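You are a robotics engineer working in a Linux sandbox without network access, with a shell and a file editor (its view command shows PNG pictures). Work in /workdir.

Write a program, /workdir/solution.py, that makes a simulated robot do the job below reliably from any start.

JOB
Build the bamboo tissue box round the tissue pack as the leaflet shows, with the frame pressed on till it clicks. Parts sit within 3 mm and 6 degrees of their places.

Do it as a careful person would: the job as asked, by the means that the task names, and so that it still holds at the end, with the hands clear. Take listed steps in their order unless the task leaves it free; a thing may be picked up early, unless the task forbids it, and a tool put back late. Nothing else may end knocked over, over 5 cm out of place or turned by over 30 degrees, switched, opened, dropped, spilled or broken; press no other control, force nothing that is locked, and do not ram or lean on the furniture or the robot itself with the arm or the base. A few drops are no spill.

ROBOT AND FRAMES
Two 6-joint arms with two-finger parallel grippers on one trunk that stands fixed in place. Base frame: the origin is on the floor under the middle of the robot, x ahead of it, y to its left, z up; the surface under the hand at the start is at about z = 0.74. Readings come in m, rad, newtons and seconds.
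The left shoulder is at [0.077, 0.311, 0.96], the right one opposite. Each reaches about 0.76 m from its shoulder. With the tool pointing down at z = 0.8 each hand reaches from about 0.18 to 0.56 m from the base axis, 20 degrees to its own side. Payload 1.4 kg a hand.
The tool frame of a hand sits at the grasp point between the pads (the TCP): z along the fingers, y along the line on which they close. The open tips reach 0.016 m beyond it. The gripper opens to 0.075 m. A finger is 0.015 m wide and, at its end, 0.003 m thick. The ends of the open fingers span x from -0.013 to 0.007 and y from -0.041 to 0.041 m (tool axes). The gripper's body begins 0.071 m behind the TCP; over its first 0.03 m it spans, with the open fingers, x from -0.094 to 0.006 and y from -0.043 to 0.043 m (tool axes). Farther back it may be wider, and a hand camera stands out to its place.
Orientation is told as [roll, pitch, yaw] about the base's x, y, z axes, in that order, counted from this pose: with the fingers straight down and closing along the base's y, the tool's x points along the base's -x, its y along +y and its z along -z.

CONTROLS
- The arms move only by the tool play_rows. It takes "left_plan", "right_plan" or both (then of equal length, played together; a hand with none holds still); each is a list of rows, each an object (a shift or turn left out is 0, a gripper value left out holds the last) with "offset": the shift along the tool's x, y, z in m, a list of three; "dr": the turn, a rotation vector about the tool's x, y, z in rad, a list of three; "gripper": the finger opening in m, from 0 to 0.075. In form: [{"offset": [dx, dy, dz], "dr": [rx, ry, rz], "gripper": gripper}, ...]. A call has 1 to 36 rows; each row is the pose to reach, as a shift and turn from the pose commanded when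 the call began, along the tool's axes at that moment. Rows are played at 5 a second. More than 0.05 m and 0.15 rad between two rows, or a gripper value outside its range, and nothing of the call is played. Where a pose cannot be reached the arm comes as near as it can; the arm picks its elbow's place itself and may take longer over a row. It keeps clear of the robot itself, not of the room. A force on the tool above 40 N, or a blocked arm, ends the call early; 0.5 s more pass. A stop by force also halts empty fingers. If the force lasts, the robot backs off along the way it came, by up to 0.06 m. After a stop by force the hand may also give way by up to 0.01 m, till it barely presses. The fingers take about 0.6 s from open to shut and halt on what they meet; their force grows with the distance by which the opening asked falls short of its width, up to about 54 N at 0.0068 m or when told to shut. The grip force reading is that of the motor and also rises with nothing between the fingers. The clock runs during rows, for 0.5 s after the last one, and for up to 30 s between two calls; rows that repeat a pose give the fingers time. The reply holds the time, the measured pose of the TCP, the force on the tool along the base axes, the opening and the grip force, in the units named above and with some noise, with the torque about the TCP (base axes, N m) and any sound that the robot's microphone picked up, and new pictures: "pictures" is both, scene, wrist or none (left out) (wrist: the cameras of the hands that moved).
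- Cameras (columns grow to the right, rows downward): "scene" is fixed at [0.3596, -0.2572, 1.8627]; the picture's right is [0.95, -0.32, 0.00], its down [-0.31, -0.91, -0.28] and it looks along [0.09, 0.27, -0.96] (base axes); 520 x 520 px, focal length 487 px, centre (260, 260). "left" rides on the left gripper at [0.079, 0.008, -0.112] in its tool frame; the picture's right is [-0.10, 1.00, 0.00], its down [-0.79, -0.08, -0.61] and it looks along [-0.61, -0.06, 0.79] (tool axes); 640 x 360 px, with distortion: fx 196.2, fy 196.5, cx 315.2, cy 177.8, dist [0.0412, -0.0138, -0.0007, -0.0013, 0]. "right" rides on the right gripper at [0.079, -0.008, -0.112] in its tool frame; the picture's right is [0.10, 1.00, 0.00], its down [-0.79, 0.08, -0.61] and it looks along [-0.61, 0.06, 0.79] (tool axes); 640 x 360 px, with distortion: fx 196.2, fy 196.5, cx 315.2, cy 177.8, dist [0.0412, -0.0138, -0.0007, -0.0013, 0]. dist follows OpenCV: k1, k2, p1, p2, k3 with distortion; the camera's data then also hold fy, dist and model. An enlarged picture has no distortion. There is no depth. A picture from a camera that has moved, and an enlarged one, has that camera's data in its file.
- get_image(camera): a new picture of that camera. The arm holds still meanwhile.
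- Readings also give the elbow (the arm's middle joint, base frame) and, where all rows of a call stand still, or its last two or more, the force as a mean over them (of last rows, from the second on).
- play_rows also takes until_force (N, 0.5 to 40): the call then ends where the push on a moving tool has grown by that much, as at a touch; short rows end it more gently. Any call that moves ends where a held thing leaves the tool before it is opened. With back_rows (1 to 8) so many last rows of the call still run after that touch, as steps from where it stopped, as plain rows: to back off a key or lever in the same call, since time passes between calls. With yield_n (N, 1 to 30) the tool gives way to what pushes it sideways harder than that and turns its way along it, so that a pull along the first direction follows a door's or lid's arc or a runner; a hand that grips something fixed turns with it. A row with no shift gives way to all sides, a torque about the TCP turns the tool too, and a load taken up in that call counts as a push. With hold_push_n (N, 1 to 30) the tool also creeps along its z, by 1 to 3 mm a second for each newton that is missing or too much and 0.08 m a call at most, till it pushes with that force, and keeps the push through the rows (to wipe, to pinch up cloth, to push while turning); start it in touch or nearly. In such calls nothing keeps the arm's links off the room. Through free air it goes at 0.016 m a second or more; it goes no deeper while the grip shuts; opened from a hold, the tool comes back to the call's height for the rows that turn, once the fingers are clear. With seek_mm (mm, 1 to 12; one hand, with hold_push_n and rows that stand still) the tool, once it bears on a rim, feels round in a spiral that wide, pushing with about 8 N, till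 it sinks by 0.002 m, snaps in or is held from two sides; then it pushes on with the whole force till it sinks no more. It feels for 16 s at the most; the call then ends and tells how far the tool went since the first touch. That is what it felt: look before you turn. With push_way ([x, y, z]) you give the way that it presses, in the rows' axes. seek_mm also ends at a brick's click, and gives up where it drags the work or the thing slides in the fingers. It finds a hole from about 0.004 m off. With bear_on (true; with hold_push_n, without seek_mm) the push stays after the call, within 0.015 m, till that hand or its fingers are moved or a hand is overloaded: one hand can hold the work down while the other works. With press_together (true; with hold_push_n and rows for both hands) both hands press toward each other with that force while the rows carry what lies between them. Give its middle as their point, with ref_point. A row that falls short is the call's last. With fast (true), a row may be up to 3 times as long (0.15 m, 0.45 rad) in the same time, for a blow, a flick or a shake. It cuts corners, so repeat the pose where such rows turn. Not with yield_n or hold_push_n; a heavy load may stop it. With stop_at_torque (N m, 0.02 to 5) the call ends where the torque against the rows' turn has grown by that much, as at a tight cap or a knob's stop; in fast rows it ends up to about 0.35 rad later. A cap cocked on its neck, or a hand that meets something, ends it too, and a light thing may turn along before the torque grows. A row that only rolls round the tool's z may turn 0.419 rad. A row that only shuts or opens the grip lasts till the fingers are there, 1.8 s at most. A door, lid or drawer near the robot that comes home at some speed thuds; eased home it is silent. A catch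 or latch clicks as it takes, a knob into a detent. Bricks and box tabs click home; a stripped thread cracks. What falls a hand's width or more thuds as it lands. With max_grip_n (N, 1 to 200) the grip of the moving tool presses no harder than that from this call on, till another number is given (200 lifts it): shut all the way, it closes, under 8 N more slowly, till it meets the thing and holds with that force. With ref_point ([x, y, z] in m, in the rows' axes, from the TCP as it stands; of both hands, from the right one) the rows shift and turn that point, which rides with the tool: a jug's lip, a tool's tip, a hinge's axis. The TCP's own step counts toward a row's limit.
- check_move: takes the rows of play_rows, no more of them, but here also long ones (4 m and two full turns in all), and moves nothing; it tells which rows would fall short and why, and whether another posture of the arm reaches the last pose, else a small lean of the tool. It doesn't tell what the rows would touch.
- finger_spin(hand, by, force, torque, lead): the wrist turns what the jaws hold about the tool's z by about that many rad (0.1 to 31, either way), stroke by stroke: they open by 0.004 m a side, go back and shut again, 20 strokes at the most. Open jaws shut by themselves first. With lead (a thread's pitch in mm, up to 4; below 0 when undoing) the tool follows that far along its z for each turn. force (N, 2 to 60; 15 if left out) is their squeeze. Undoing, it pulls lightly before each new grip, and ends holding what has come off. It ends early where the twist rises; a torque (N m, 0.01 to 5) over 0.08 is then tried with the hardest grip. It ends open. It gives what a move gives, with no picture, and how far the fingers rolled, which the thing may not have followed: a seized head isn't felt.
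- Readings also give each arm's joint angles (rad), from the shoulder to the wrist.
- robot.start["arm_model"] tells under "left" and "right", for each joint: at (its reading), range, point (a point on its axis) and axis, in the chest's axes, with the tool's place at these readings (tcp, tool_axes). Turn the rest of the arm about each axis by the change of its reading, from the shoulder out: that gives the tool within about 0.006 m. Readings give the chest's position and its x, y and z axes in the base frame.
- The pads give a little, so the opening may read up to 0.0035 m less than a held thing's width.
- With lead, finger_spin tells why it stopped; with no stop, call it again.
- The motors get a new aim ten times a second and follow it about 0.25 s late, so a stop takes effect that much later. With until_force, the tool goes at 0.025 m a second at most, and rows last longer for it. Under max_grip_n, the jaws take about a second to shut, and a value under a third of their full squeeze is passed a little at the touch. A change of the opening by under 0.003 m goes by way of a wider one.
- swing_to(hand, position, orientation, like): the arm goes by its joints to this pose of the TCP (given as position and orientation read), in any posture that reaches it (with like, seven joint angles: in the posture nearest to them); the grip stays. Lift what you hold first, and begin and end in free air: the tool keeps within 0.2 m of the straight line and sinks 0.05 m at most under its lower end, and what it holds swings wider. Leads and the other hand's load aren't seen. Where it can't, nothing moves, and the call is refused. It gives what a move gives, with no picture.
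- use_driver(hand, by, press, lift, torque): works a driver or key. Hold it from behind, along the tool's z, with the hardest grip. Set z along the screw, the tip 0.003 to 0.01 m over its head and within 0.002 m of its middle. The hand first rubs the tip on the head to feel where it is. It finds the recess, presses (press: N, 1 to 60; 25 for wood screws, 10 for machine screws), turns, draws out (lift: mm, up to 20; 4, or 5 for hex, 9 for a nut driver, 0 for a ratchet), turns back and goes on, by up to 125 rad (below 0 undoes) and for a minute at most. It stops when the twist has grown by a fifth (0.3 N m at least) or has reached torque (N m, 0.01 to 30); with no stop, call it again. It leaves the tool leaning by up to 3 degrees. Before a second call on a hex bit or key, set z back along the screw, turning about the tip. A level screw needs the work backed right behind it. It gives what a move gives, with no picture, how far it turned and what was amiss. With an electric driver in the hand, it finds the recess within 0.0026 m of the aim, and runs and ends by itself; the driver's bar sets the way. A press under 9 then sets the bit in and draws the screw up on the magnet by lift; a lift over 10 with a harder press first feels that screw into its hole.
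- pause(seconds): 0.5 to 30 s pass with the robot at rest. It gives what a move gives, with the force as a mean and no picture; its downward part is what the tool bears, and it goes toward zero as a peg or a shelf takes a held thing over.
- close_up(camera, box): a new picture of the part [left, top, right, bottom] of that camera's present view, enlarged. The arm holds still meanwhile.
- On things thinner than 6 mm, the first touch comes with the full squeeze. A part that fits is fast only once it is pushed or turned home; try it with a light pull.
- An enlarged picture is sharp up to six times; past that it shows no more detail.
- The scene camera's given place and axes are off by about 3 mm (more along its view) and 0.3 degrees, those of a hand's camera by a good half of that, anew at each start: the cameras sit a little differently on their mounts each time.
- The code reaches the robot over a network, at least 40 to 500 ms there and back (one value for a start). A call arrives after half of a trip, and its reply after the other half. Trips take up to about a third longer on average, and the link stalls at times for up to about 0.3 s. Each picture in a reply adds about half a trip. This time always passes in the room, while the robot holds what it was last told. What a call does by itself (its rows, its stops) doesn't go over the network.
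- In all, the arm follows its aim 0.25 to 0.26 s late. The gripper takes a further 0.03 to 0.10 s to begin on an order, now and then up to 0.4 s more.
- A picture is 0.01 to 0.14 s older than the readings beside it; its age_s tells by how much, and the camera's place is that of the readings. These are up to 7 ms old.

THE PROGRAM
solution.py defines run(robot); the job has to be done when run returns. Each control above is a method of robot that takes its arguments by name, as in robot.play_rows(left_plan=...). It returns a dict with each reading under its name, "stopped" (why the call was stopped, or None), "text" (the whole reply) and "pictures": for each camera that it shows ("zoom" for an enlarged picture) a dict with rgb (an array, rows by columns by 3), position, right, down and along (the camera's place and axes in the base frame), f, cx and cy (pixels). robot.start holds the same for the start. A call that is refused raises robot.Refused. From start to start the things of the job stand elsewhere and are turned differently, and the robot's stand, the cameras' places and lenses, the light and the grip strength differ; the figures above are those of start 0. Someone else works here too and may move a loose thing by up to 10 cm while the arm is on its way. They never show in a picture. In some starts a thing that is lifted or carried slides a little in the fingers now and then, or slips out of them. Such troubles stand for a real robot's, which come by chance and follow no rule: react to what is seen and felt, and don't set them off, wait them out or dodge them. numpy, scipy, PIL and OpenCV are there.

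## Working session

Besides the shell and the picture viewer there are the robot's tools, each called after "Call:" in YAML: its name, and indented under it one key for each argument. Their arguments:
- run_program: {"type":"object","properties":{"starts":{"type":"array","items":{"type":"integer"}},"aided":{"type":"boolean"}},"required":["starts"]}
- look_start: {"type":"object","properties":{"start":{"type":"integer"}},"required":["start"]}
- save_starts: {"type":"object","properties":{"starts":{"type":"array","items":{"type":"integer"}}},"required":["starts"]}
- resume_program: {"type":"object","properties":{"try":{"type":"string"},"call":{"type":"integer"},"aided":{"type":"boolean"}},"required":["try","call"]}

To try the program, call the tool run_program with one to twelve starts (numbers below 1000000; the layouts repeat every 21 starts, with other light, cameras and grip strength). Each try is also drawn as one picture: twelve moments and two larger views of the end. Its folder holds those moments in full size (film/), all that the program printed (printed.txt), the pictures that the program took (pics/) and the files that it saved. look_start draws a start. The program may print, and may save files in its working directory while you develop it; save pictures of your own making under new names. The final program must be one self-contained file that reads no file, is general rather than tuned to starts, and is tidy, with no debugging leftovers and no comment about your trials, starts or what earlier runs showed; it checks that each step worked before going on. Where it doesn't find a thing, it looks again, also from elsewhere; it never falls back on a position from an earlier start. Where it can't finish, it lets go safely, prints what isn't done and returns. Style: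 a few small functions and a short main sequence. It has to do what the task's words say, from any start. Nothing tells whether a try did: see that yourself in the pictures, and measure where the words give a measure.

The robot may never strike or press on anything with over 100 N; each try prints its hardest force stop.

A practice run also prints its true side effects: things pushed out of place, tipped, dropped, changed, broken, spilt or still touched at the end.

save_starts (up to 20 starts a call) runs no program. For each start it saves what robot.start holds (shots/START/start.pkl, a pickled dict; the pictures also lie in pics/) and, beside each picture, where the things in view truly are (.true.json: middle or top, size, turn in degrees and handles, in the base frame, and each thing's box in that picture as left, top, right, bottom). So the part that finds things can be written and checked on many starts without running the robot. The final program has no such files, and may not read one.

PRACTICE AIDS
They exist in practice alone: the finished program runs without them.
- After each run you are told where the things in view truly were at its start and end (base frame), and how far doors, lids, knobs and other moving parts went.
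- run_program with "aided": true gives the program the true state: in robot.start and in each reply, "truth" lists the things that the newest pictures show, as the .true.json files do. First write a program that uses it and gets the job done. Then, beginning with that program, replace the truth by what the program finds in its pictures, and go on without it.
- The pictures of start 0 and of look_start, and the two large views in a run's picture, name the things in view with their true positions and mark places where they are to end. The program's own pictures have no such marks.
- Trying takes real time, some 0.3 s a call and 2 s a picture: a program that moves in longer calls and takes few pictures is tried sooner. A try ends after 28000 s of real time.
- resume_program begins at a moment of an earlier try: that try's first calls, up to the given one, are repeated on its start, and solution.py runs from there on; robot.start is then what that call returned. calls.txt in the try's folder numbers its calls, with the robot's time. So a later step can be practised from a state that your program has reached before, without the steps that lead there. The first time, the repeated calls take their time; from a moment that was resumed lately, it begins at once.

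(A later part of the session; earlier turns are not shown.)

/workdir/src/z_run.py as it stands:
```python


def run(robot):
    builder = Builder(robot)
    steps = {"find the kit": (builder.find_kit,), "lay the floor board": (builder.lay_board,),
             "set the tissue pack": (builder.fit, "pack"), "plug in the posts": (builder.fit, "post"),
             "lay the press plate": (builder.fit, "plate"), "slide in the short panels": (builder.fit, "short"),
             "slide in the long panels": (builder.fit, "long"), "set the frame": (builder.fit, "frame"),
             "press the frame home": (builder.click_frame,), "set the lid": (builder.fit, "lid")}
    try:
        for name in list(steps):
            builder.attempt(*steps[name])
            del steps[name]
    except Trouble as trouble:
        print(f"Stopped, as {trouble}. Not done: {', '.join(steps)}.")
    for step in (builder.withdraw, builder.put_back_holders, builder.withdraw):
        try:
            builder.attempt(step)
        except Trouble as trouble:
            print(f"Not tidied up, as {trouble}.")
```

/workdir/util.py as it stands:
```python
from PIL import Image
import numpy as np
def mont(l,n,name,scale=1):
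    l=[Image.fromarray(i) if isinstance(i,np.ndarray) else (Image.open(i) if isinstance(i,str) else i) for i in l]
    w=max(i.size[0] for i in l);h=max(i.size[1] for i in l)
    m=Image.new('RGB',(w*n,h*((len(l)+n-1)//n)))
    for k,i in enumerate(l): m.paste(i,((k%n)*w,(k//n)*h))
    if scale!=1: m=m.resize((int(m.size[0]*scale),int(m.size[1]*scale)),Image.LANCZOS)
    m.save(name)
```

```bash
cd /workdir && sh() { sed -e 's/"stopped in row \([0-9]*\) ([a-z ]*): the force on the tool changed[^"]*"/STOP\1/' -e 's/  */ /g' | cut -c1-200; }; sed -n '/^TOW/,/===== frame/p' runs/017_start40/out.txt | grep -v "^still" | sh | head -100
```

```text
TOW right [-29. 7.8 0. 0. 0. 0. ]
 #306 t611.4 play_ r n27 [0.4648, -0.088, 0.8939] F [-3.6, -1.8, -0.5] gap 0.0168 0.1 
 look070 r tool [ 0.2 1.4 -0.2 0.1 -0.1 -0. ] | rack 0.99/201 [-0.5 -0.2 -0. -0. 0. -0.2]
 #309 t615.5 play_ r n8 [0.463, -0.0911, 0.8012] F [-0.5, -0.2, 0.6] gap 0.0168 0.2 
 look071 r tool [ 0.3 -0.3 0.6 -0. -0. -0. ] | rack 0.99/257 [ 0.1 -0. 0. -0. 0. 0. ]
 #312 t618.3 play_ r n3 [0.4607, -0.0869, 0.7966] F [1.2, -0.1, 1.5] gap 0.0168 0.1 
 #313 t620.3 play_ r n7 {'until_force': 12} [0.4597, -0.0864, 0.7753] F [-2.6, -1.6, 6.4] gap 0.0169 0.1 
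 at [ 0.6 -0.1 5.1 -0.3 0. -0.3]
 #314 t621.2 play_ r n1 {'max_grip_n': 200} [0.4594, -0.0865, 0.7755] F [-3.2, -2.0, 5.8] gap 0.0 39.1 
 #315 t622.2 play_ r n1 [0.4569, -0.0873, 0.7755] F [-0.6, -0.3, 7.4] gap 0.0169 0.0 
TROUBLE the fingers did not close on the rack
 #316 t630.0 play_ r n36 [0.0367, -0.5673, 0.9771] F [-0.6, -3.3, 1.7] gap 0.0172 0.0 
 #317 t630.8 play_ r n1 [0.0366, -0.5671, 0.977] F [0.0, -1.3, 0.9] gap 0.0172 0.0 
SURVEY missing []
===== long
PLAN long None None
TOW right [-29. 7.8 0. 0. 0. 0. ]
 #319 t644.7 play_ r n32 [0.4625, -0.0877, 0.8905] F [-6.0, -3.2, -1.1] gap 0.0172 0.1 
 look072 r tool [-1.2 0.4 -0.8 0.1 0. -0. ] | rack 0.99/203 [ 1.6 -0.3 0. -0. -0. -0.1]
 #322 t648.9 play_ r n8 [0.4659, -0.089, 0.8042] F [-3.6, -2.0, 1.2] gap 0.0172 0.1 
 look073 r tool [ 0.2 -0.2 0.3 -0.1 0. -0. ] | rack 0.99/265 [ 0.3 -0.1 0. -0. 0. -0. ]
 #325 t652.1 play_ r n3 [0.4629, -0.0885, 0.7933] F [0.2, -0.4, 0.5] gap 0.0172 0.1 
 #326 t654.0 play_ r n7 {'until_force': 12} [0.4623, -0.0881, 0.7749] F [1.6, 0.1, 11.6] gap 0.0172 0.1 
 at [ 0.2 -1.3 4.3 -0.1 -0.1 0.4]
 #327 t655.0 play_ r n1 {'max_grip_n': 200} [0.4612, -0.0882, 0.7749] F [0.8, 0.6, 11.0] gap 0.0001 39.7 
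 #328 t656.0 play_ r n1 [0.4639, -0.088, 0.7749] F [-2.0, -1.5, 8.6] gap 0.017 0.1 
TROUBLE the fingers did not close on the rack
 #329 t663.8 play_ r n36 [0.0372, -0.5675, 0.9745] F [1.1, -0.5, 0.0] gap 0.017 0.1 
 #330 t664.5 play_ r n1 [0.0371, -0.5675, 0.9744] F [0.5, -1.0, -0.5] gap 0.017 0.0 
SURVEY missing []
===== long
PLAN long None None
TOW right [-30. 0. 0. 0. 0. 0.]
 #332 t678.9 play_ r n33 [0.4672, -0.0895, 0.8916] F [-3.7, -1.2, -0.2] gap 0.017 0.1 
 look074 r tool [-0. -0.2 -0.1 0.1 -0.1 -0.1] | rack 0.99/215 [-0.2 0.5 0. -0. -0. 0.1]
 #335 t683.2 play_ r n8 [0.4655, -0.0877, 0.8022] F [1.3, 0.3, 1.4] gap 0.017 0.0 
 look075 r tool [ 0.7 -0.7 0.3 -0.1 0.1 -0. ] | rack 0.99/260 [ 0. 0.1 0. -0. -0. -0. ]
 #338 t686.2 play_ r n3 [0.4616, -0.0871, 0.795] F [1.5, -0.6, 0.2] gap 0.017 0.1 
 #339 t688.2 play_ r n7 {'until_force': 12} [0.4613, -0.0883, 0.7726] F [-2.0, -1.7, 0.4] gap 0.017 0.2 
 at [ 0.2 -3. 2.1 -0.2 -0.2 -0.2]
 #340 t689.2 play_ r n1 {'max_grip_n': 200} [0.4614, -0.0883, 0.7727] F [-0.8, 0.5, 1.1] gap 0.0137 52.4 
 #341 t691.4 play_ r n8 {'until_force': 18} [0.4424, -0.0852, 0.7716] F [4.8, 2.3, 2.6] gap 0.0137 51.8 
 #342 t692.6 play_ r n1 [0.4381, -0.086, 0.7718] F [-0.3, -1.4, 1.0] gap 0.017 0.2 
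 #343 t694.0 play_ r n4 [0.4414, -0.0868, 0.801] F [-0.4, -0.6, -1.7] gap 0.0168 0.0 
 look076 r tool [-0.5 0.5 -0.5 0.1 0.1 0.2] | rack 0.99/257 [-2.4 -1.6 0. -0. 0. 0.3]
PLAN long None ('right', 1.08, array([ 7.32, -0. , 75.36]), 0.95)
 #346 t703.7 play_ r n20 [0.5789, -0.0942, 0.8934] F [3.7, 0.8, 0.4] gap 0.0157 0.1 
 look077 r tool [-2.9 -0.1 -1. -0.2 -0.1 -0. ] | rack 0.98/134 [ 1.2 0.5 -0. 0. -0. 0.2]
 #349 t707.4 play_ r n5 [0.5879, -0.0928, 0.8528] F [-6.2, -0.9, 0.3] gap 0.0157 0.0 
 look078 r tool [ 1.8 1.1 1.8 0.1 -0.2 -0. ] | long 0.93/55 [-0.2 0.2 -0. -0. -0.5 -0.1]
 #352 t711.1 play_ r n4 [0.576, -0.0914, 0.8392] F [2.9, -0.1, -0.2] gap 0.0157 0.1 
 #353 t713.1 play_ r n7 {'until_force': 12} [0.5762, -0.092, 0.8168] F [0.5, 0.2, 0.6] gap 0.0157 0.0 
 at [-2. -1.4 -0.4 -0.3 1.1 -0.3]
 #354 t714.0 play_ r n1 {'max_grip_n': 200} [0.5768, -0.0919, 0.8166] F [1.6, -0.6, 0.2] gap 0.0031 52.2 
 #355 t715.6 play_ r n5 [0.5749, -0.0905, 0.8339] F [-0.1, 0.4, -1.5] gap 0.0031 51.9 
 wide long 0.93 0.93 0.8 [-1.3 -0.2 0.6 0.1 0.5 -0.1]
 look079 r tool [ 1.2 -1.6 -0.7 -0.1 0.1 -0.1] | long 0.93/50 [ 0.2 0.3 0.1 0.1 -0.1 0. ] || inhand true [24.6 -9. 29.6] est [25.2 -0.1 29.3] tilt 1
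 #358 t724.2 play_ r n24 [0.451, -0.0857, 0.8549] F [0.5, 1.1, 0.1] gap 0.0031 51.8 
 wide long 0.94 0.94 1.0 [-0.5 -0. 1.7 -0. -0.7 -0. ]
 look080 r tool [-0.1 0.6 1.6 0. -0.1 -0. ] | rack 0.99/144 [ 0. -0.2 0. 0. -0. -0. ] | long 0.94/50 [ 0.1 0.2 0. 0.1 -0.1 0.1] || inhand true [25.3 -9.8 30.2] est [25.3 -0. 29.3] tilt 0
 #361 t728.9 play_ r n6 [0.4498, -0.0895, 0.8346] F [0.2, 1.3, 0.2] gap 0.0031 52.2 
 wide long 0.95 0.95 0.6 [-1.7 0. 0.3 -0. -0.1 -0. ]
 look081 r tool [-0.9 1.1 0.2 -0. -0. 0.2] | rack 0.98/175 [ 0. -0.2 0. 0. 0. -0. ] | long 0.95/49 [-0. 0.3 0.2 0.1 0. 0.1] || inhand true [25.1 -9. 29.9] est [25.2 0. 29.3] tilt 1
 #364 t732.9 play_ r n1 [0.4508, -0.0897, 0.8309] F [0.6, 0.0, 0.7] gap 0.0031 52.3 
 tried [1.1 1.4 0.1] grip [-1.9 0. 1.2 -0.1 -0.4 -0. ]
 #365 t733.9 play_ r n2 [0.4507, -0.0883, 0.8278] F [-1.3, -1.1, 8.5] gap 0.0031 51.9 
 down 8 top 14.5 off [0. 0. 0.] [-1.3 1.1 13.7 0.3 0.8 0.5] [-1.3 -1.1 8.5]
 #366 t735.0 play_ r n3 [0.4507, -0.0891, 0.8325] F [-0.4, 0.1, -1.2] gap 0.0031 52.5 
 #367 t735.9 play_ r n1 [0.4506, -0.089, 0.8322] F [0.4, 0.5, -1.5] gap 0.0031 51.9 
 #368 t736.8 play_ r n1 [0.4499, -0.0908, 0.8302] F [1.7, 0.6, -0.6] gap 0.0031 52.2 
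 tried [ 2.3 0.2 -0.3] grip [-1.9 0. 1.2 -0.1 -0.4 -0. ]
 #369 t737.7 play_ r n2 [0.4517, -0.0879, 0.8279] F [-0.2, -1.6, 6.2] gap 0.0031 51.6 
 down 8 top 14.9 off [-0. -0.1 -0. ] [-1.9 2.3 13.9 0.4 0.9 0.1] [-0.2 -1.6 6.2]
 #370 t738.9 play_ r n3 [0.4503, -0.0891, 0.8329] F [0.5, 0.9, -1.8] gap 0.0031 51.2 
 #371 t739.6 play_ r n1 [0.4504, -0.0891, 0.8329] F [-0.1, 0.2, -1.6] gap 0.0031 52.4 
 #372 t740.5 play_ r n1 [0.4504, -0.09, 0.8316] F [-1.2, 1.0, -0.3] gap 0.0031 52.0 
 tried [ 1.5 0.7 -0.1] grip [-1.9 0. 1.2 -0.1 -0.4 -0. ]
 #373 t741.4 play_ r n2 [0.4529, -0.0875, 0.828] F [-2.2, -0.8, 4.6] gap 0.0031 51.4 
 down 8 top 14.8 off [-0.6 -0.1 -0. ] [-2.3 3.3 14. 0.2 0.8 0.2] [-2.2 -0.8 4.6]
 #374 t742.6 play_ r n3 [0.4508, -0.0894, 0.8334] F [-1.9, -0.3, -0.4] gap 0.0031 51.8 
 #375 t743.4 play_ r n1 [0.4508, -0.0891, 0.8336] F [0.3, -0.1, -1.8] gap 0.0031 52.3 
 wide long 0.94 0.94 1.8 [-1. 0. 0.1 -0. 0.6 0. ]
 look082 r tool [ 0.4 -0.9 -0.7 0. 0. -0.2] | rack 0.99/172 [-0.1 0.7 0. -0. 0. 0.1] | long 0.94/48 [-0.1 0.1 0.2 -0. 0.1 0. ] || inhand true [25.9 -9.5 29.6] est [25.2 -0. 29.2] tilt 1
 #378 t747.2 play_ r n1 [0.4509, -0.0887, 0.8321] F [2.6, -0.2, 0.8] gap 0.0031 52.0 
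 tried [ 1.6 2. -0.3] grip [-1.8 0.1 1. -0.1 -0.2 0.1]
 #379 t748.2 play_ r n2 [0.451, -0.0874, 0.8283] F [0.2, 1.0, 2.5] gap 0.0031 51.9 
 down 8 top 14.2 off [-0.5 -0.3 0. ] [-0.5 2.3 13.7 0.5 0.5 -0.3] [0.2 1. 2.5]
 #380 t749.4 play_ r n3 [0.4493, -0.0887, 0.8348] F [0.2, 0.5, -1.0] gap 0.0031 51.9 
 #381 t750.1 play_ r n1 [0.4497, -0.0888, 0.8352] F [-0.7, -0.1, -2.0] gap 0.0031 51.5 
 #382 t750.9 play_ r n1 [0.4505, -0.0879, 0.8329] F [0.6, -0.8, 1.4] gap 0.0031 52.0 
 tried [ 0.7 1.4 -0.1] grip [-1.8 0.1 1. -0.1 -0.2 0.1]
 #383 t751.9 play_ r n2 [0.4514, -0.0862, 0.8281] F [-1.9, -0.7, 2.8] gap 0.0031 51.8 
 down 8 top 14.1 off [-0.5 -0.3 0. ] [-1.9 2.4 13.4 0.4 0.6 0.1] [-1.9 -0.7 2.8]
 #384 t753.1 play_ r n3 [0.4498, -0.0873, 0.8337] F [-0.7, -0.4, -1.2] gap 0.0031 51.4 
 #385 t753.8 play_ r n1 [0.4505, -0.0881, 0.8341] F [-0.4, 0.5, -1.6] gap 0.0031 51.6 
 #386 t754.7 play_ r n1 [0.4499, -0.088, 0.8332] F [0.8, -0.8, -0.7] gap 0.0031 51.7 
 tried [ 0.8 0.6 -0.1] grip [-1.8 0.1 1. -0.1 -0.2 0.1]
 #387 t755.7 play_ r n2 [0.4496, -0.0879, 0.8258] F [-1.0, -0.8, 1.6] gap 0.0031 52.5 
 down 8 top 10.9 off [-0.5 -0.3 0. ] [ 0.7 0.3 10.9 -0.1 -0. -0.1] [-1. -0.8 1.6]
 #388 t756.8 play_ r n3 {'until_force': 15} [0.4498, -0.0887, 0.8155] F [0.5, 0.5, 0.2] gap 0.0031 51.8 
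```

```bash
cd /workdir && for d in runs/017_*; do echo $d $(grep -m2 "search rack" $d/out.txt | tr '\n' ' ') $(grep -m1 "| rack" $d/out.txt | sed 's/.*| rack/rack/' | cut -c1-14); done; grep -h grooves runs/017_start{23,25,26,33}/out.txt | tr '\n' ' '
```

```text
runs/017_start21 search rack 0.88 0.81 rack 0.91/91 [
runs/017_start23 search rack 0.93 0.98 rack 0.97/81 [
runs/017_start25 search rack 0.93 0.98 rack 0.91/85 [
runs/017_start26 search rack 0.89 0.79 rack 0.94/93 [
runs/017_start28 search rack 0.84 0.98 rack 0.90/95 [
runs/017_start29 search rack 0.86 0.78 rack 0.92/54 [
runs/017_start32 search rack 0.92 0.99
runs/017_start33 search rack 0.82 0.76 rack 0.92/104
runs/017_start34 search rack 0.89 0.78 rack 0.86/71 [
runs/017_start35 search rack 0.95 0.98 rack 0.98/161
runs/017_start36 search rack 0.94 0.96 rack 0.98/82 [
runs/017_start40 search rack 0.92 0.98 rack 0.96/75 [
grooves [0.74 0.81 0.92 0.86] grooves [0.85 0.91 0.87 0.79] grooves [0.86 0.92 0.88 0.8 ] grooves [0.86 0.71 0.67 0.83] grooves [0.91 0.67 0.63 0.85] grooves [0.96 0.92 0.85 0.91] grooves [0.97 0.93 0.88 0.93] grooves [0.94 0.9  0.85 0.9 ] grooves [0.71 0.9  0.96 0.78] grooves [0.9  0.83 0.91 0.95] grooves [0.9  0.84 0.91 0.94] grooves [0.93 0.87 0.68 0.76] grooves [0.94 0.87 0.8  0.89] grooves [0.93 0.84 0.6  0.66] grooves [0.91 0.85 0.58 0.63] grooves [0.94 0.68 0.64 0.89] grooves [0.81 0.87 0.94 0.87] grooves [0.82 0.74 0.84 0.92] grooves [0.74 0.7  0.79 0.84] grooves [0.88 0.77 0.66 0.75] grooves [0.93 0.69 0.66 0.89] grooves [0.93 0.88 0.83 0.89] grooves [0.95 0.9  0.83 0.9 ] grooves [0.92 0.67 0.63 0.86] grooves [0.74 0.9  0.95 0.81] grooves [0.94 0.87 0.92 0.96] grooves [0.91 0.84 0.9  0.95] grooves [0.89 0.87 0.68 0.73] grooves [0.89 0.67 0.62 0.84] grooves [0.93 0.86 0.8  0.88] grooves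 [0.94 0.89 0.81 0.88] grooves [0.94 0.68 0.63 0.88] 
```

```bash
cd /workdir && ls runs/017_start21/ | tr '\n' ' '; grep -A9 -m1 "^search" runs/017_start21/out.txt; python3 - <<'EOF'
from util import *
import glob
f=sorted(glob.glob('runs/017_start21/scene*.png'),key=lambda s:int(s.split('scene')[1][:-4]))
g=sorted(glob.glob('runs/017_start28/scene*.png'),key=lambda s:int(s.split('scene')[1][:-4]))
mont([f[0],f[1],g[-1]],3,'/tmp/m.png')
EOF
```

```text
calls.txt film film.png look001.jpg look001.pkl look002.jpg look002.pkl look003.jpg look003.pkl look004.jpg look004.pkl look005.jpg look005.pkl look006.jpg look006.pkl look007.jpg look007.pkl look008.jpg look008.pkl look009.jpg look009.pkl look010.jpg look010.pkl look011.jpg look011.pkl look012.jpg look012.pkl look013.jpg look013.pkl look014.jpg look014.pkl look015.jpg look015.pkl look016.jpg look016.pkl look017.jpg look017.pkl look018.jpg look018.pkl look019.jpg look019.pkl look020.jpg look020.pkl look021.jpg look021.pkl out.txt pics printed.txt scene100.pkl scene100.png scene103.pkl scene103.png scene106.pkl scene106.png scene109.pkl scene109.png scene112.pkl scene112.png scene115.pkl scene115.png scene118.pkl scene118.png scene5.pkl scene5.png solution.py search frame 0.95 0.99
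search lid 0.95 0.95
search stand 0.93 0.93
grooves [0.74 0.87 0.94 0.81]
grooves [0.86 0.76 0.86 0.94]
grooves [0.86 0.76 0.84 0.92]
grooves [0.92 0.84 0.68 0.77]
search rack 0.88 0.81
search board 0.91 0.97
search plate 0.94 0.96
```

View /tmp/m.png

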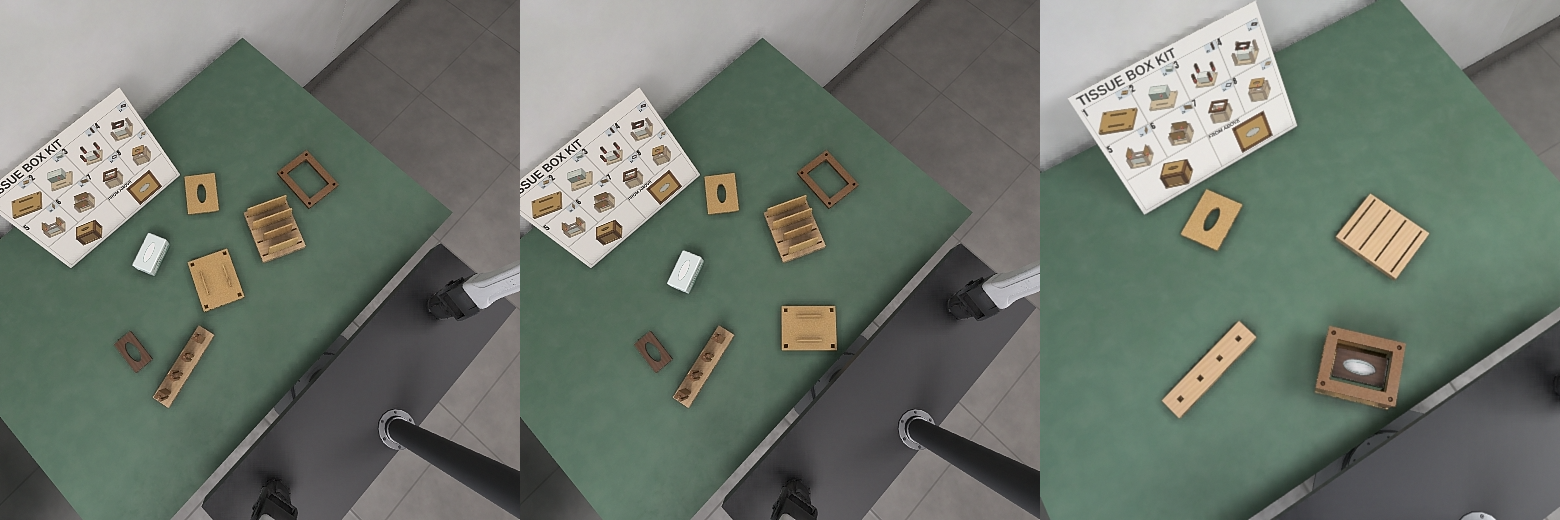

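```bash
cd /workdir; ls; wc -l src/*.py dev/*.py; cat build.sh
```

```text
__pycache__
build.sh
dev
pics
runs
shots
solution.py
src
start0
util.py
   114 src/a_kin.py
   204 src/b_shapes.py
   236 src/c_vision.py
   217 src/d_bench.py
   315 src/e_arm.py
   198 src/f_plan.py
   224 src/g_steps.py
   200 src/h_build.py
    20 src/z_run.py
     8 dev/b1.py
     5 dev/b2.py
     5 dev/b3.py
    37 dev/cal1.py
    35 dev/cal2.py
    18 dev/cal3.py
    29 dev/cal4.py
     6 dev/cal5.py
    29 dev/cal6.py
    18 dev/col.py
    47 dev/dbg.py
    60 dev/dims.py
    29 dev/e1.py
    23 dev/e10.py
    30 dev/e2.py
    22 dev/e3.py
    33 dev/e4.py
    11 dev/e5.py
    28 dev/e6.py
    16 dev/e7.py
    16 dev/e8.py
    26 dev/e9.py
    15 dev/fing.py
    13 dev/fing2.py
    23 dev/fing3.py
    53 dev/fing4.py
    19 dev/gripgeo.py
    29 dev/lib.py
    60 dev/mock.py
    24 dev/reach.py
    28 dev/rec.py
    30 dev/rec2.py
    11 dev/replay.py
     7 dev/t_arm.py
     7 dev/t_fit.py
    15 dev/t_kin.py
    12 dev/t_lean.py
    12 dev/t_lid.py
    31 dev/t_plan.py
    10 dev/t_site.py
    16 dev/t_surv.py
    14 dev/t_tow.py
    10 dev/tab.py
  2698 total
#!/bin/bash
# usage: build.sh [experiment]
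cd /workdir; cat src/[a-y]_*.py ${1:-src/z_run.py} dev/dbg.py > solution.py; python3 -m py_compile solution.py
```

```bash
cd /workdir; cat src/a_kin.py src/b_shapes.py
```

```text
import functools
import itertools
import math
from collections import namedtuple

import cv2
import numpy as np
from numpy.linalg import inv, norm
from scipy.spatial import ConvexHull
from scipy.spatial.transform import Rotation

# ---------------------------------------------------------------- poses

X, Y, Z = np.eye(3)
DOWN = np.diag([-1.0, 1.0, -1.0])


def rot(vector):
    return cv2.Rodrigues(np.asarray(vector, float))[0]


def rotvec(matrix):
    return Rotation.from_matrix(matrix[:3, :3]).as_rotvec()


def pose(position=(0, 0, 0), matrix=np.eye(3)):
    out = np.eye(4)
    out[:3, :3], out[:3, 3] = matrix, position
    return out


def flat(x, y, z, yaw=0.0):
    return pose((x, y, z), rot(Z * yaw))


def apply(t, points):
    return np.asarray(points, float) @ t[:3, :3].T + t[:3, 3]


def shifted(t, vector):
    return pose(t[:3, 3] + vector, t[:3, :3])


def gap_between(t, other):
    """The shift and the turn, along the base's axes, that take the other pose to this one."""
    return np.r_[t[:3, 3] - other[:3, 3], rotvec(t[:3, :3] @ other[:3, :3].T)]


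def nudged(t, twist):
    return pose(t[:3, 3] + twist[:3], rot(twist[3:]) @ t[:3, :3])


def between(start, end, pace, turn=0.12):
    """Evenly spaced poses after the start, up to the end."""
    twist = gap_between(end, start)
    count = max(1, math.ceil(norm(twist[:3]) / pace), math.ceil(norm(twist[3:]) / turn))
    return [nudged(start, twist * (k + 1) / count) for k in range(count)]


def yaw_of(t):
    return math.atan2(t[1, 0], t[0, 0])


def wrap(angle, period=2 * math.pi):
    return (angle + period / 2) % period - period / 2


# ---------------------------------------------------------------- arm kinematics

SIDE = {"left": 1.0, "right": -1.0}
SHOULDER = {hand: np.array([0.06, 0.3 * side, 0.96]) for hand, side in SIDE.items()}
UPPER, FORE, FORE_BEND = 0.264, math.hypot(0.245, 0.06), math.atan2(0.06, 0.245)
WRIST, HAND, HAND_OFFSET = 0.074, 0.1663, 0.044
Q_LOW = np.array([-2.583, -1.536, 0.035, -1.536, 0.035, -2.059])
Q_HIGH = np.array([3.019, 2.059, 3.054, 1.536, 3.107, 2.059])


def chain(hand, q):
    """Tool pose, and a point and the axis of each of the six joints."""
    s = SIDE[hand]
    point, frame, points, axes = SHOULDER[hand], np.eye(3), [], []
    steps = ((-s * Z, 0, (0.02, 0, 0)), (Y, 0, (0, 0, UPPER)), (Y, 1, (0.245, 0, 0.06)),
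             (Y, 1, (0, 0, -WRIST)), (s * X, 1, (0, 0, 0)), (s * Z, 0, (-HAND_OFFSET, 0, -HAND)))
    for angle, (axis, square, link) in zip(q, steps):
        points.append(point)
        axes.append(frame @ axis)
        frame = frame @ rot(axis * (angle - square * math.pi / 2))
        point = point + frame @ link
    return pose(point, frame @ DOWN), np.array(points), np.array(axes)


def forward(hand, q):
    return chain(hand, q)[0]


def inverse(hand, tool):
    """Joint angles for a tool pose, and by how much the arm is then short of its full stretch."""
    s = SIDE[hand]
    wrist = tool[:3, 3] - HAND_OFFSET * tool[:3, 0] - HAND * tool[:3, 2] - SHOULDER[hand]
    heading = math.atan2(wrist[1], wrist[0])
    c, n = math.cos(heading), math.sin(heading)
    local = np.array([[c, n, 0], [-n, c, 0], [0, 0, 1]]) @ tool[:3, :3]
    pitch = math.atan2(-local[0, 2], -local[2, 2])
    lean = math.asin(min(1.0, max(-1.0, local[1, 2])))
    roll = yaw_of(rot(-X * lean) @ rot(-Y * pitch) @ local @ DOWN)
    out = math.hypot(wrist[0], wrist[1]) - 0.02 + WRIST * math.sin(pitch)
    up = wrist[2] + WRIST * math.cos(pitch)
    span = math.hypot(out, up)
    cosine = (span ** 2 - UPPER ** 2 - FORE ** 2) / (2 * UPPER * FORE)
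    bend = math.acos(min(1.0, max(-1.0, cosine)))
    q2 = math.atan2(out, up) - math.atan2(FORE * math.sin(bend), UPPER + FORE * math.cos(bend))
    q3 = bend + FORE_BEND
    q = np.array([-s * heading, q2, q3, wrap(pitch - q2 - q3 + math.pi), s * lean + math.pi / 2, s * roll])
    return q, UPPER + FORE - span


# ---------------------------------------------------------------- shapes of the kit (drawn in mm)

TABLE = 0.74
GREEN, WOOD, WHITE, GREY, BEYOND = range(5)


def rectangle(length, width, x=0.0, y=0.0):
    return np.array([(1, -1), (1, 1), (-1, 1), (-1, -1)]) * (length / 2, width / 2) + (x, y)


def oval(length, width, x=0.0, y=0.0, sides=24):
    angles = np.arange(sides) * 2 * math.pi / sides
    return np.c_[np.cos(angles) * length / 2 + x, np.sin(angles) * width / 2 + y]


class Shape:
    """Points along the edges of a part, for finding it, and convex solids, for what it hides or hits."""

    def __init__(self, colour=WOOD):
        self.colour, self.solids, self.corners = colour, [], []
        self.edges = np.zeros((0, 14))

    def edge(self, start, end, face, other, smooth=False):
        start, end = np.array(start) / 1000, np.array(end) / 1000
        length = norm(end - start)
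        count = max(1, round(length / (0.002 if length < 0.03 else 0.004)))
        points = start + np.outer((np.arange(count) + 0.5) / count, end - start)
        rest = np.r_[(end - start) / length, face, other, length / count, smooth]
        self.edges = np.vstack([self.edges, np.c_[points, np.tile(rest, (count, 1))]])
        return self

    def prism(self, outline, low, high, hole=False, top=True, foot=True, upright=True):
        after = np.roll(outline, -1, axis=0)
        along = after - outline
        normals = np.c_[along[:, 1], -along[:, 0], np.zeros(len(along))] / norm(along, axis=1)[:, None]
        normals = -normals if hole else normals
        for a, b, normal, before in zip(outline, after, normals, np.roll(normals, 1, axis=0)):
            if top:
                self.edge((*a, high), (*b, high), normal, Z)
            if foot:
                self.edge((*a, low), (*b, low), normal, normal if hole else -Z)
            if upright and not hole:
                self.edge((*a, low), (*a, high), normal, before, smooth=normal @ before > 0.8)
        return self

    def hull(self, points):
        points = np.array(points) / 1000
        self.solids.append(np.unique(ConvexHull(points).equations.round(6), axis=0))
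        self.corners.append(points)
        return self

    def solid(self, outline, low, high):
        return self.hull([(*p, z) for p in outline for z in (low, high)])

    def block(self, outline, low, high, **edges):
        return self.prism(outline, low, high, **edges).solid(outline, low, high)

    def ring(self, outer, inner, low, high):
        """Solids round an opening, both outlines having the same number of corners."""
        for k in range(len(outer)):
            self.solid([outer[k - 1], outer[k], inner[k], inner[k - 1]], low, high)
        return self


CORNERS = np.array([(-64, -49), (64, -49), (64, 49), (-64, 49)])
STAND_PLACES, RACK_PLACES = (-82.5, -27.5, 27.5, 82.5), (-63, -21, 21, 63)


def make_board():
    shape = Shape().block(rectangle(150, 120), 0, 16)
    for x, y in CORNERS:
        shape.prism(rectangle(10.7, 10.7, x, y), 6, 16, hole=True, foot=False)
    for y in (-33, 33):
        shape.block(rectangle(70, 6, 0, y), 16, 22, foot=False)
    return shape


def make_post():
    """Origin under the shoulder; the grooves face +x and +y."""
    outline = np.array([(-10, -10), (10, -10), (10, -2.7), (5, -2.7), (5, 2.7), (10, 2.7), (10, 10), (2.7, 10),
                        (2.7, 5), (-2.7, 5), (-2.7, 10), (-10, 10)])
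    shape = Shape().prism(outline, 0, 75, foot=False, upright=False).block(rectangle(20, 20), 0, 75, top=False)
    for side in (-2.7, 2.7):
        shape.edge((10, side, 0), (10, side, 75), X, X).edge((side, 10, 0), (side, 10, 75), Y, Y)
    shape.block(rectangle(10, 10), -10, 0, top=False)
    return shape.prism(oval(8, 8, sides=12), 75, 81, foot=False, top=False).solid(oval(8, 8, sides=6), 75, 83)


def make_stand():
    shape = Shape().block(rectangle(220, 50), 0, 18)
    for x in STAND_PLACES:
        shape.prism(rectangle(10.6, 10.6, x), 8, 18, hole=True, foot=False)
    return shape


def make_rack():
    shape = Shape().block(rectangle(132, 160), 0, 20)
    for y in RACK_PLACES:
        shape.prism(rectangle(122, 5.6, 0, y), 6, 20, hole=True, foot=False)
    return shape


def make_slotted(length, width, low, high, slot):
    shape = Shape().prism(rectangle(length, width), low, high).prism(oval(*slot), 0, high, hole=True)
    outer = np.array([(1, 0), (1, 1), (0, 1), (-1, 1), (-1, 0), (-1, -1), (0, -1), (1, -1)]) * (length / 2, width / 2)
    return shape.ring(outer, oval(*slot, sides=8) * 1.05, low, high)


def make_pack():
    """It is rounded and green along its foot, so only its white silhouette and the oval on top are looked for."""
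    def rounded(length, width):
        return np.array([corner - np.sign(corner) * cut for k, corner in enumerate(rectangle(length, width))
                         for cut in ((2, 0), (0, 2))[::(-1) ** k]])
    shape, waist, top = Shape(WHITE), rounded(104, 58), rounded(100, 54)
    along = np.roll(waist, -1, axis=0) - waist
    normals = np.c_[along[:, 1], -along[:, 0], np.zeros(8)] / norm(along, axis=1)[:, None]
    for k in range(8):
        (a, b), (c, d), normal = waist[[k - 1, k]], top[[k - 1, k]], normals[k - 1]
        shape.edge((*c, 50), (*d, 50), Z, normal + Z, True).edge((*a, 48), (*b, 48), normal, normal + Z, True)
        shape.edge((*b, 2), (*b, 48), normal, normals[k], True)
        if abs(normal[0]) > 0.9:
            shape.edge((*a, 2), (*b, 2), normal, -Z, True)
    shape.prism(oval(62.4, 20.9), 50, 50, hole=True, foot=False)
    return shape.hull([(*p, z) for outline, z in ((top, 0), (waist, 2), (waist, 48), (top, 50)) for p in outline])


def make_frame():
    outer, inner = rectangle(150, 120), rectangle(108, 78)
    shape = Shape().prism(outer, 0, 12).prism(inner, 0, 12, hole=True).ring(outer, inner, 0, 12)
    for x, y in CORNERS:
        shape.prism(oval(9.7, 9.7, x, y, 12), 0, 12, hole=True, foot=False)
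    return shape


SHAPES = {
    "board": make_board(), "post": make_post(), "stand": make_stand(), "rack": make_rack(), "frame": make_frame(),
    "short": Shape().block(rectangle(87, 4), 0, 74), "long": Shape().block(rectangle(117, 4), 0, 74),
    "pack": make_pack(),
    "plate": make_slotted(100, 56, 0, 10, (64, 28)), "lid": make_slotted(122, 92, 6, 14, (64, 28)),
}


TIP = 0.0156
FINGER = ((14.2, -5, 2.8), (-4, -20.6, 6), (-12, -31, 9), (-36, -62, 21), (-47, -96, 25), (-75, -96, 25))


def make_finger(side):
    """From the finger's sections: how far along the tool, where its back edge lies, and how thick it is."""
    shape = Shape(GREY)
    for pair in zip(FINGER, FINGER[1:]):
        shape.hull([(x, side * y, z) for z, back, thick in pair for x in (6.5, back) for y in (0, thick)])
    (tip, back, thick), (root, wide, thicker) = FINGER[:2]
    rim = np.array([(wide, 0, root), (back, 0, tip), (6.5, 0, tip), (6.5, thick, tip), (6.5, thicker, root)]) * (1, side, 1)
    for start, end in zip(rim, rim[1:]):
        shape.edge(start, end, X, -Z)
    return shape


FINGERS = {side: make_finger(side) for side in (-1, 1)}
PALM = Shape(GREY).solid(rectangle(104, 88, -44), -88, -56).solid(oval(60, 60, -44, sides=8), -200, -88)


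class Body:
    """A part at a pose; its base is the part that it stands in or on."""

    def __init__(self, kind, at, base=None, shape=None):
        self.kind, self.pose, self.base, self.shape = kind, at, base, shape or SHAPES[kind]

    def solids(self):
        return [apply(self.pose, corners) for corners in self.shape.corners]

    def points(self):
        return np.vstack(self.solids())


def gripper(tool, gap):
    fingers = [Body("finger", tool @ pose(Y * side * gap / 2), shape=FINGERS[side]) for side in (-1, 1)]
    return fingers + [Body("palm", tool, shape=PALM)]


def lattice(low, high, spacing):
    """Points on the faces of a box."""
    axes = [np.linspace(a, b, math.ceil((b - a) / spacing) + 1) for a, b in zip(low, high)]
    points = np.array(list(itertools.product(*axes)))
    return points[((points == low) | (points == high)).any(axis=1)] / 1000


def make_blade():
    heights, backs, thicknesses = np.array(FINGER[::-1]).T
    levels = (TIP * 1000, 8, 2, -4, -10, -16, -23, -30, -36, -42, -47, -58)
    return np.vstack([lattice((np.interp(z, heights, backs), 0, z), (6.5, np.interp(z, heights, thicknesses), z), 8) for z in levels])


BLADE = make_blade()
HOUSING = np.vstack([lattice((-95, -43, -110), (7, 43, -68), 15), lattice((-74, -30, -190), (-14, 30, -125), 15),
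                     lattice((-5, -10, -128), (74, 10, -116), 15), lattice((74, -20, -132), (98, 20, -108), 15)])
LINK = 0.04 * np.array([(0, 0, -1)] + [(0.8 * math.cos(a), 0.8 * math.sin(a), -0.6) for a in np.arange(8) * math.pi / 4])


def blades(gap):
    """Points on the two fingers, in the tool's frame."""
    return np.vstack([(BLADE + Y * gap / 2) * (1, side, 1) for side in (-1, 1)])
```

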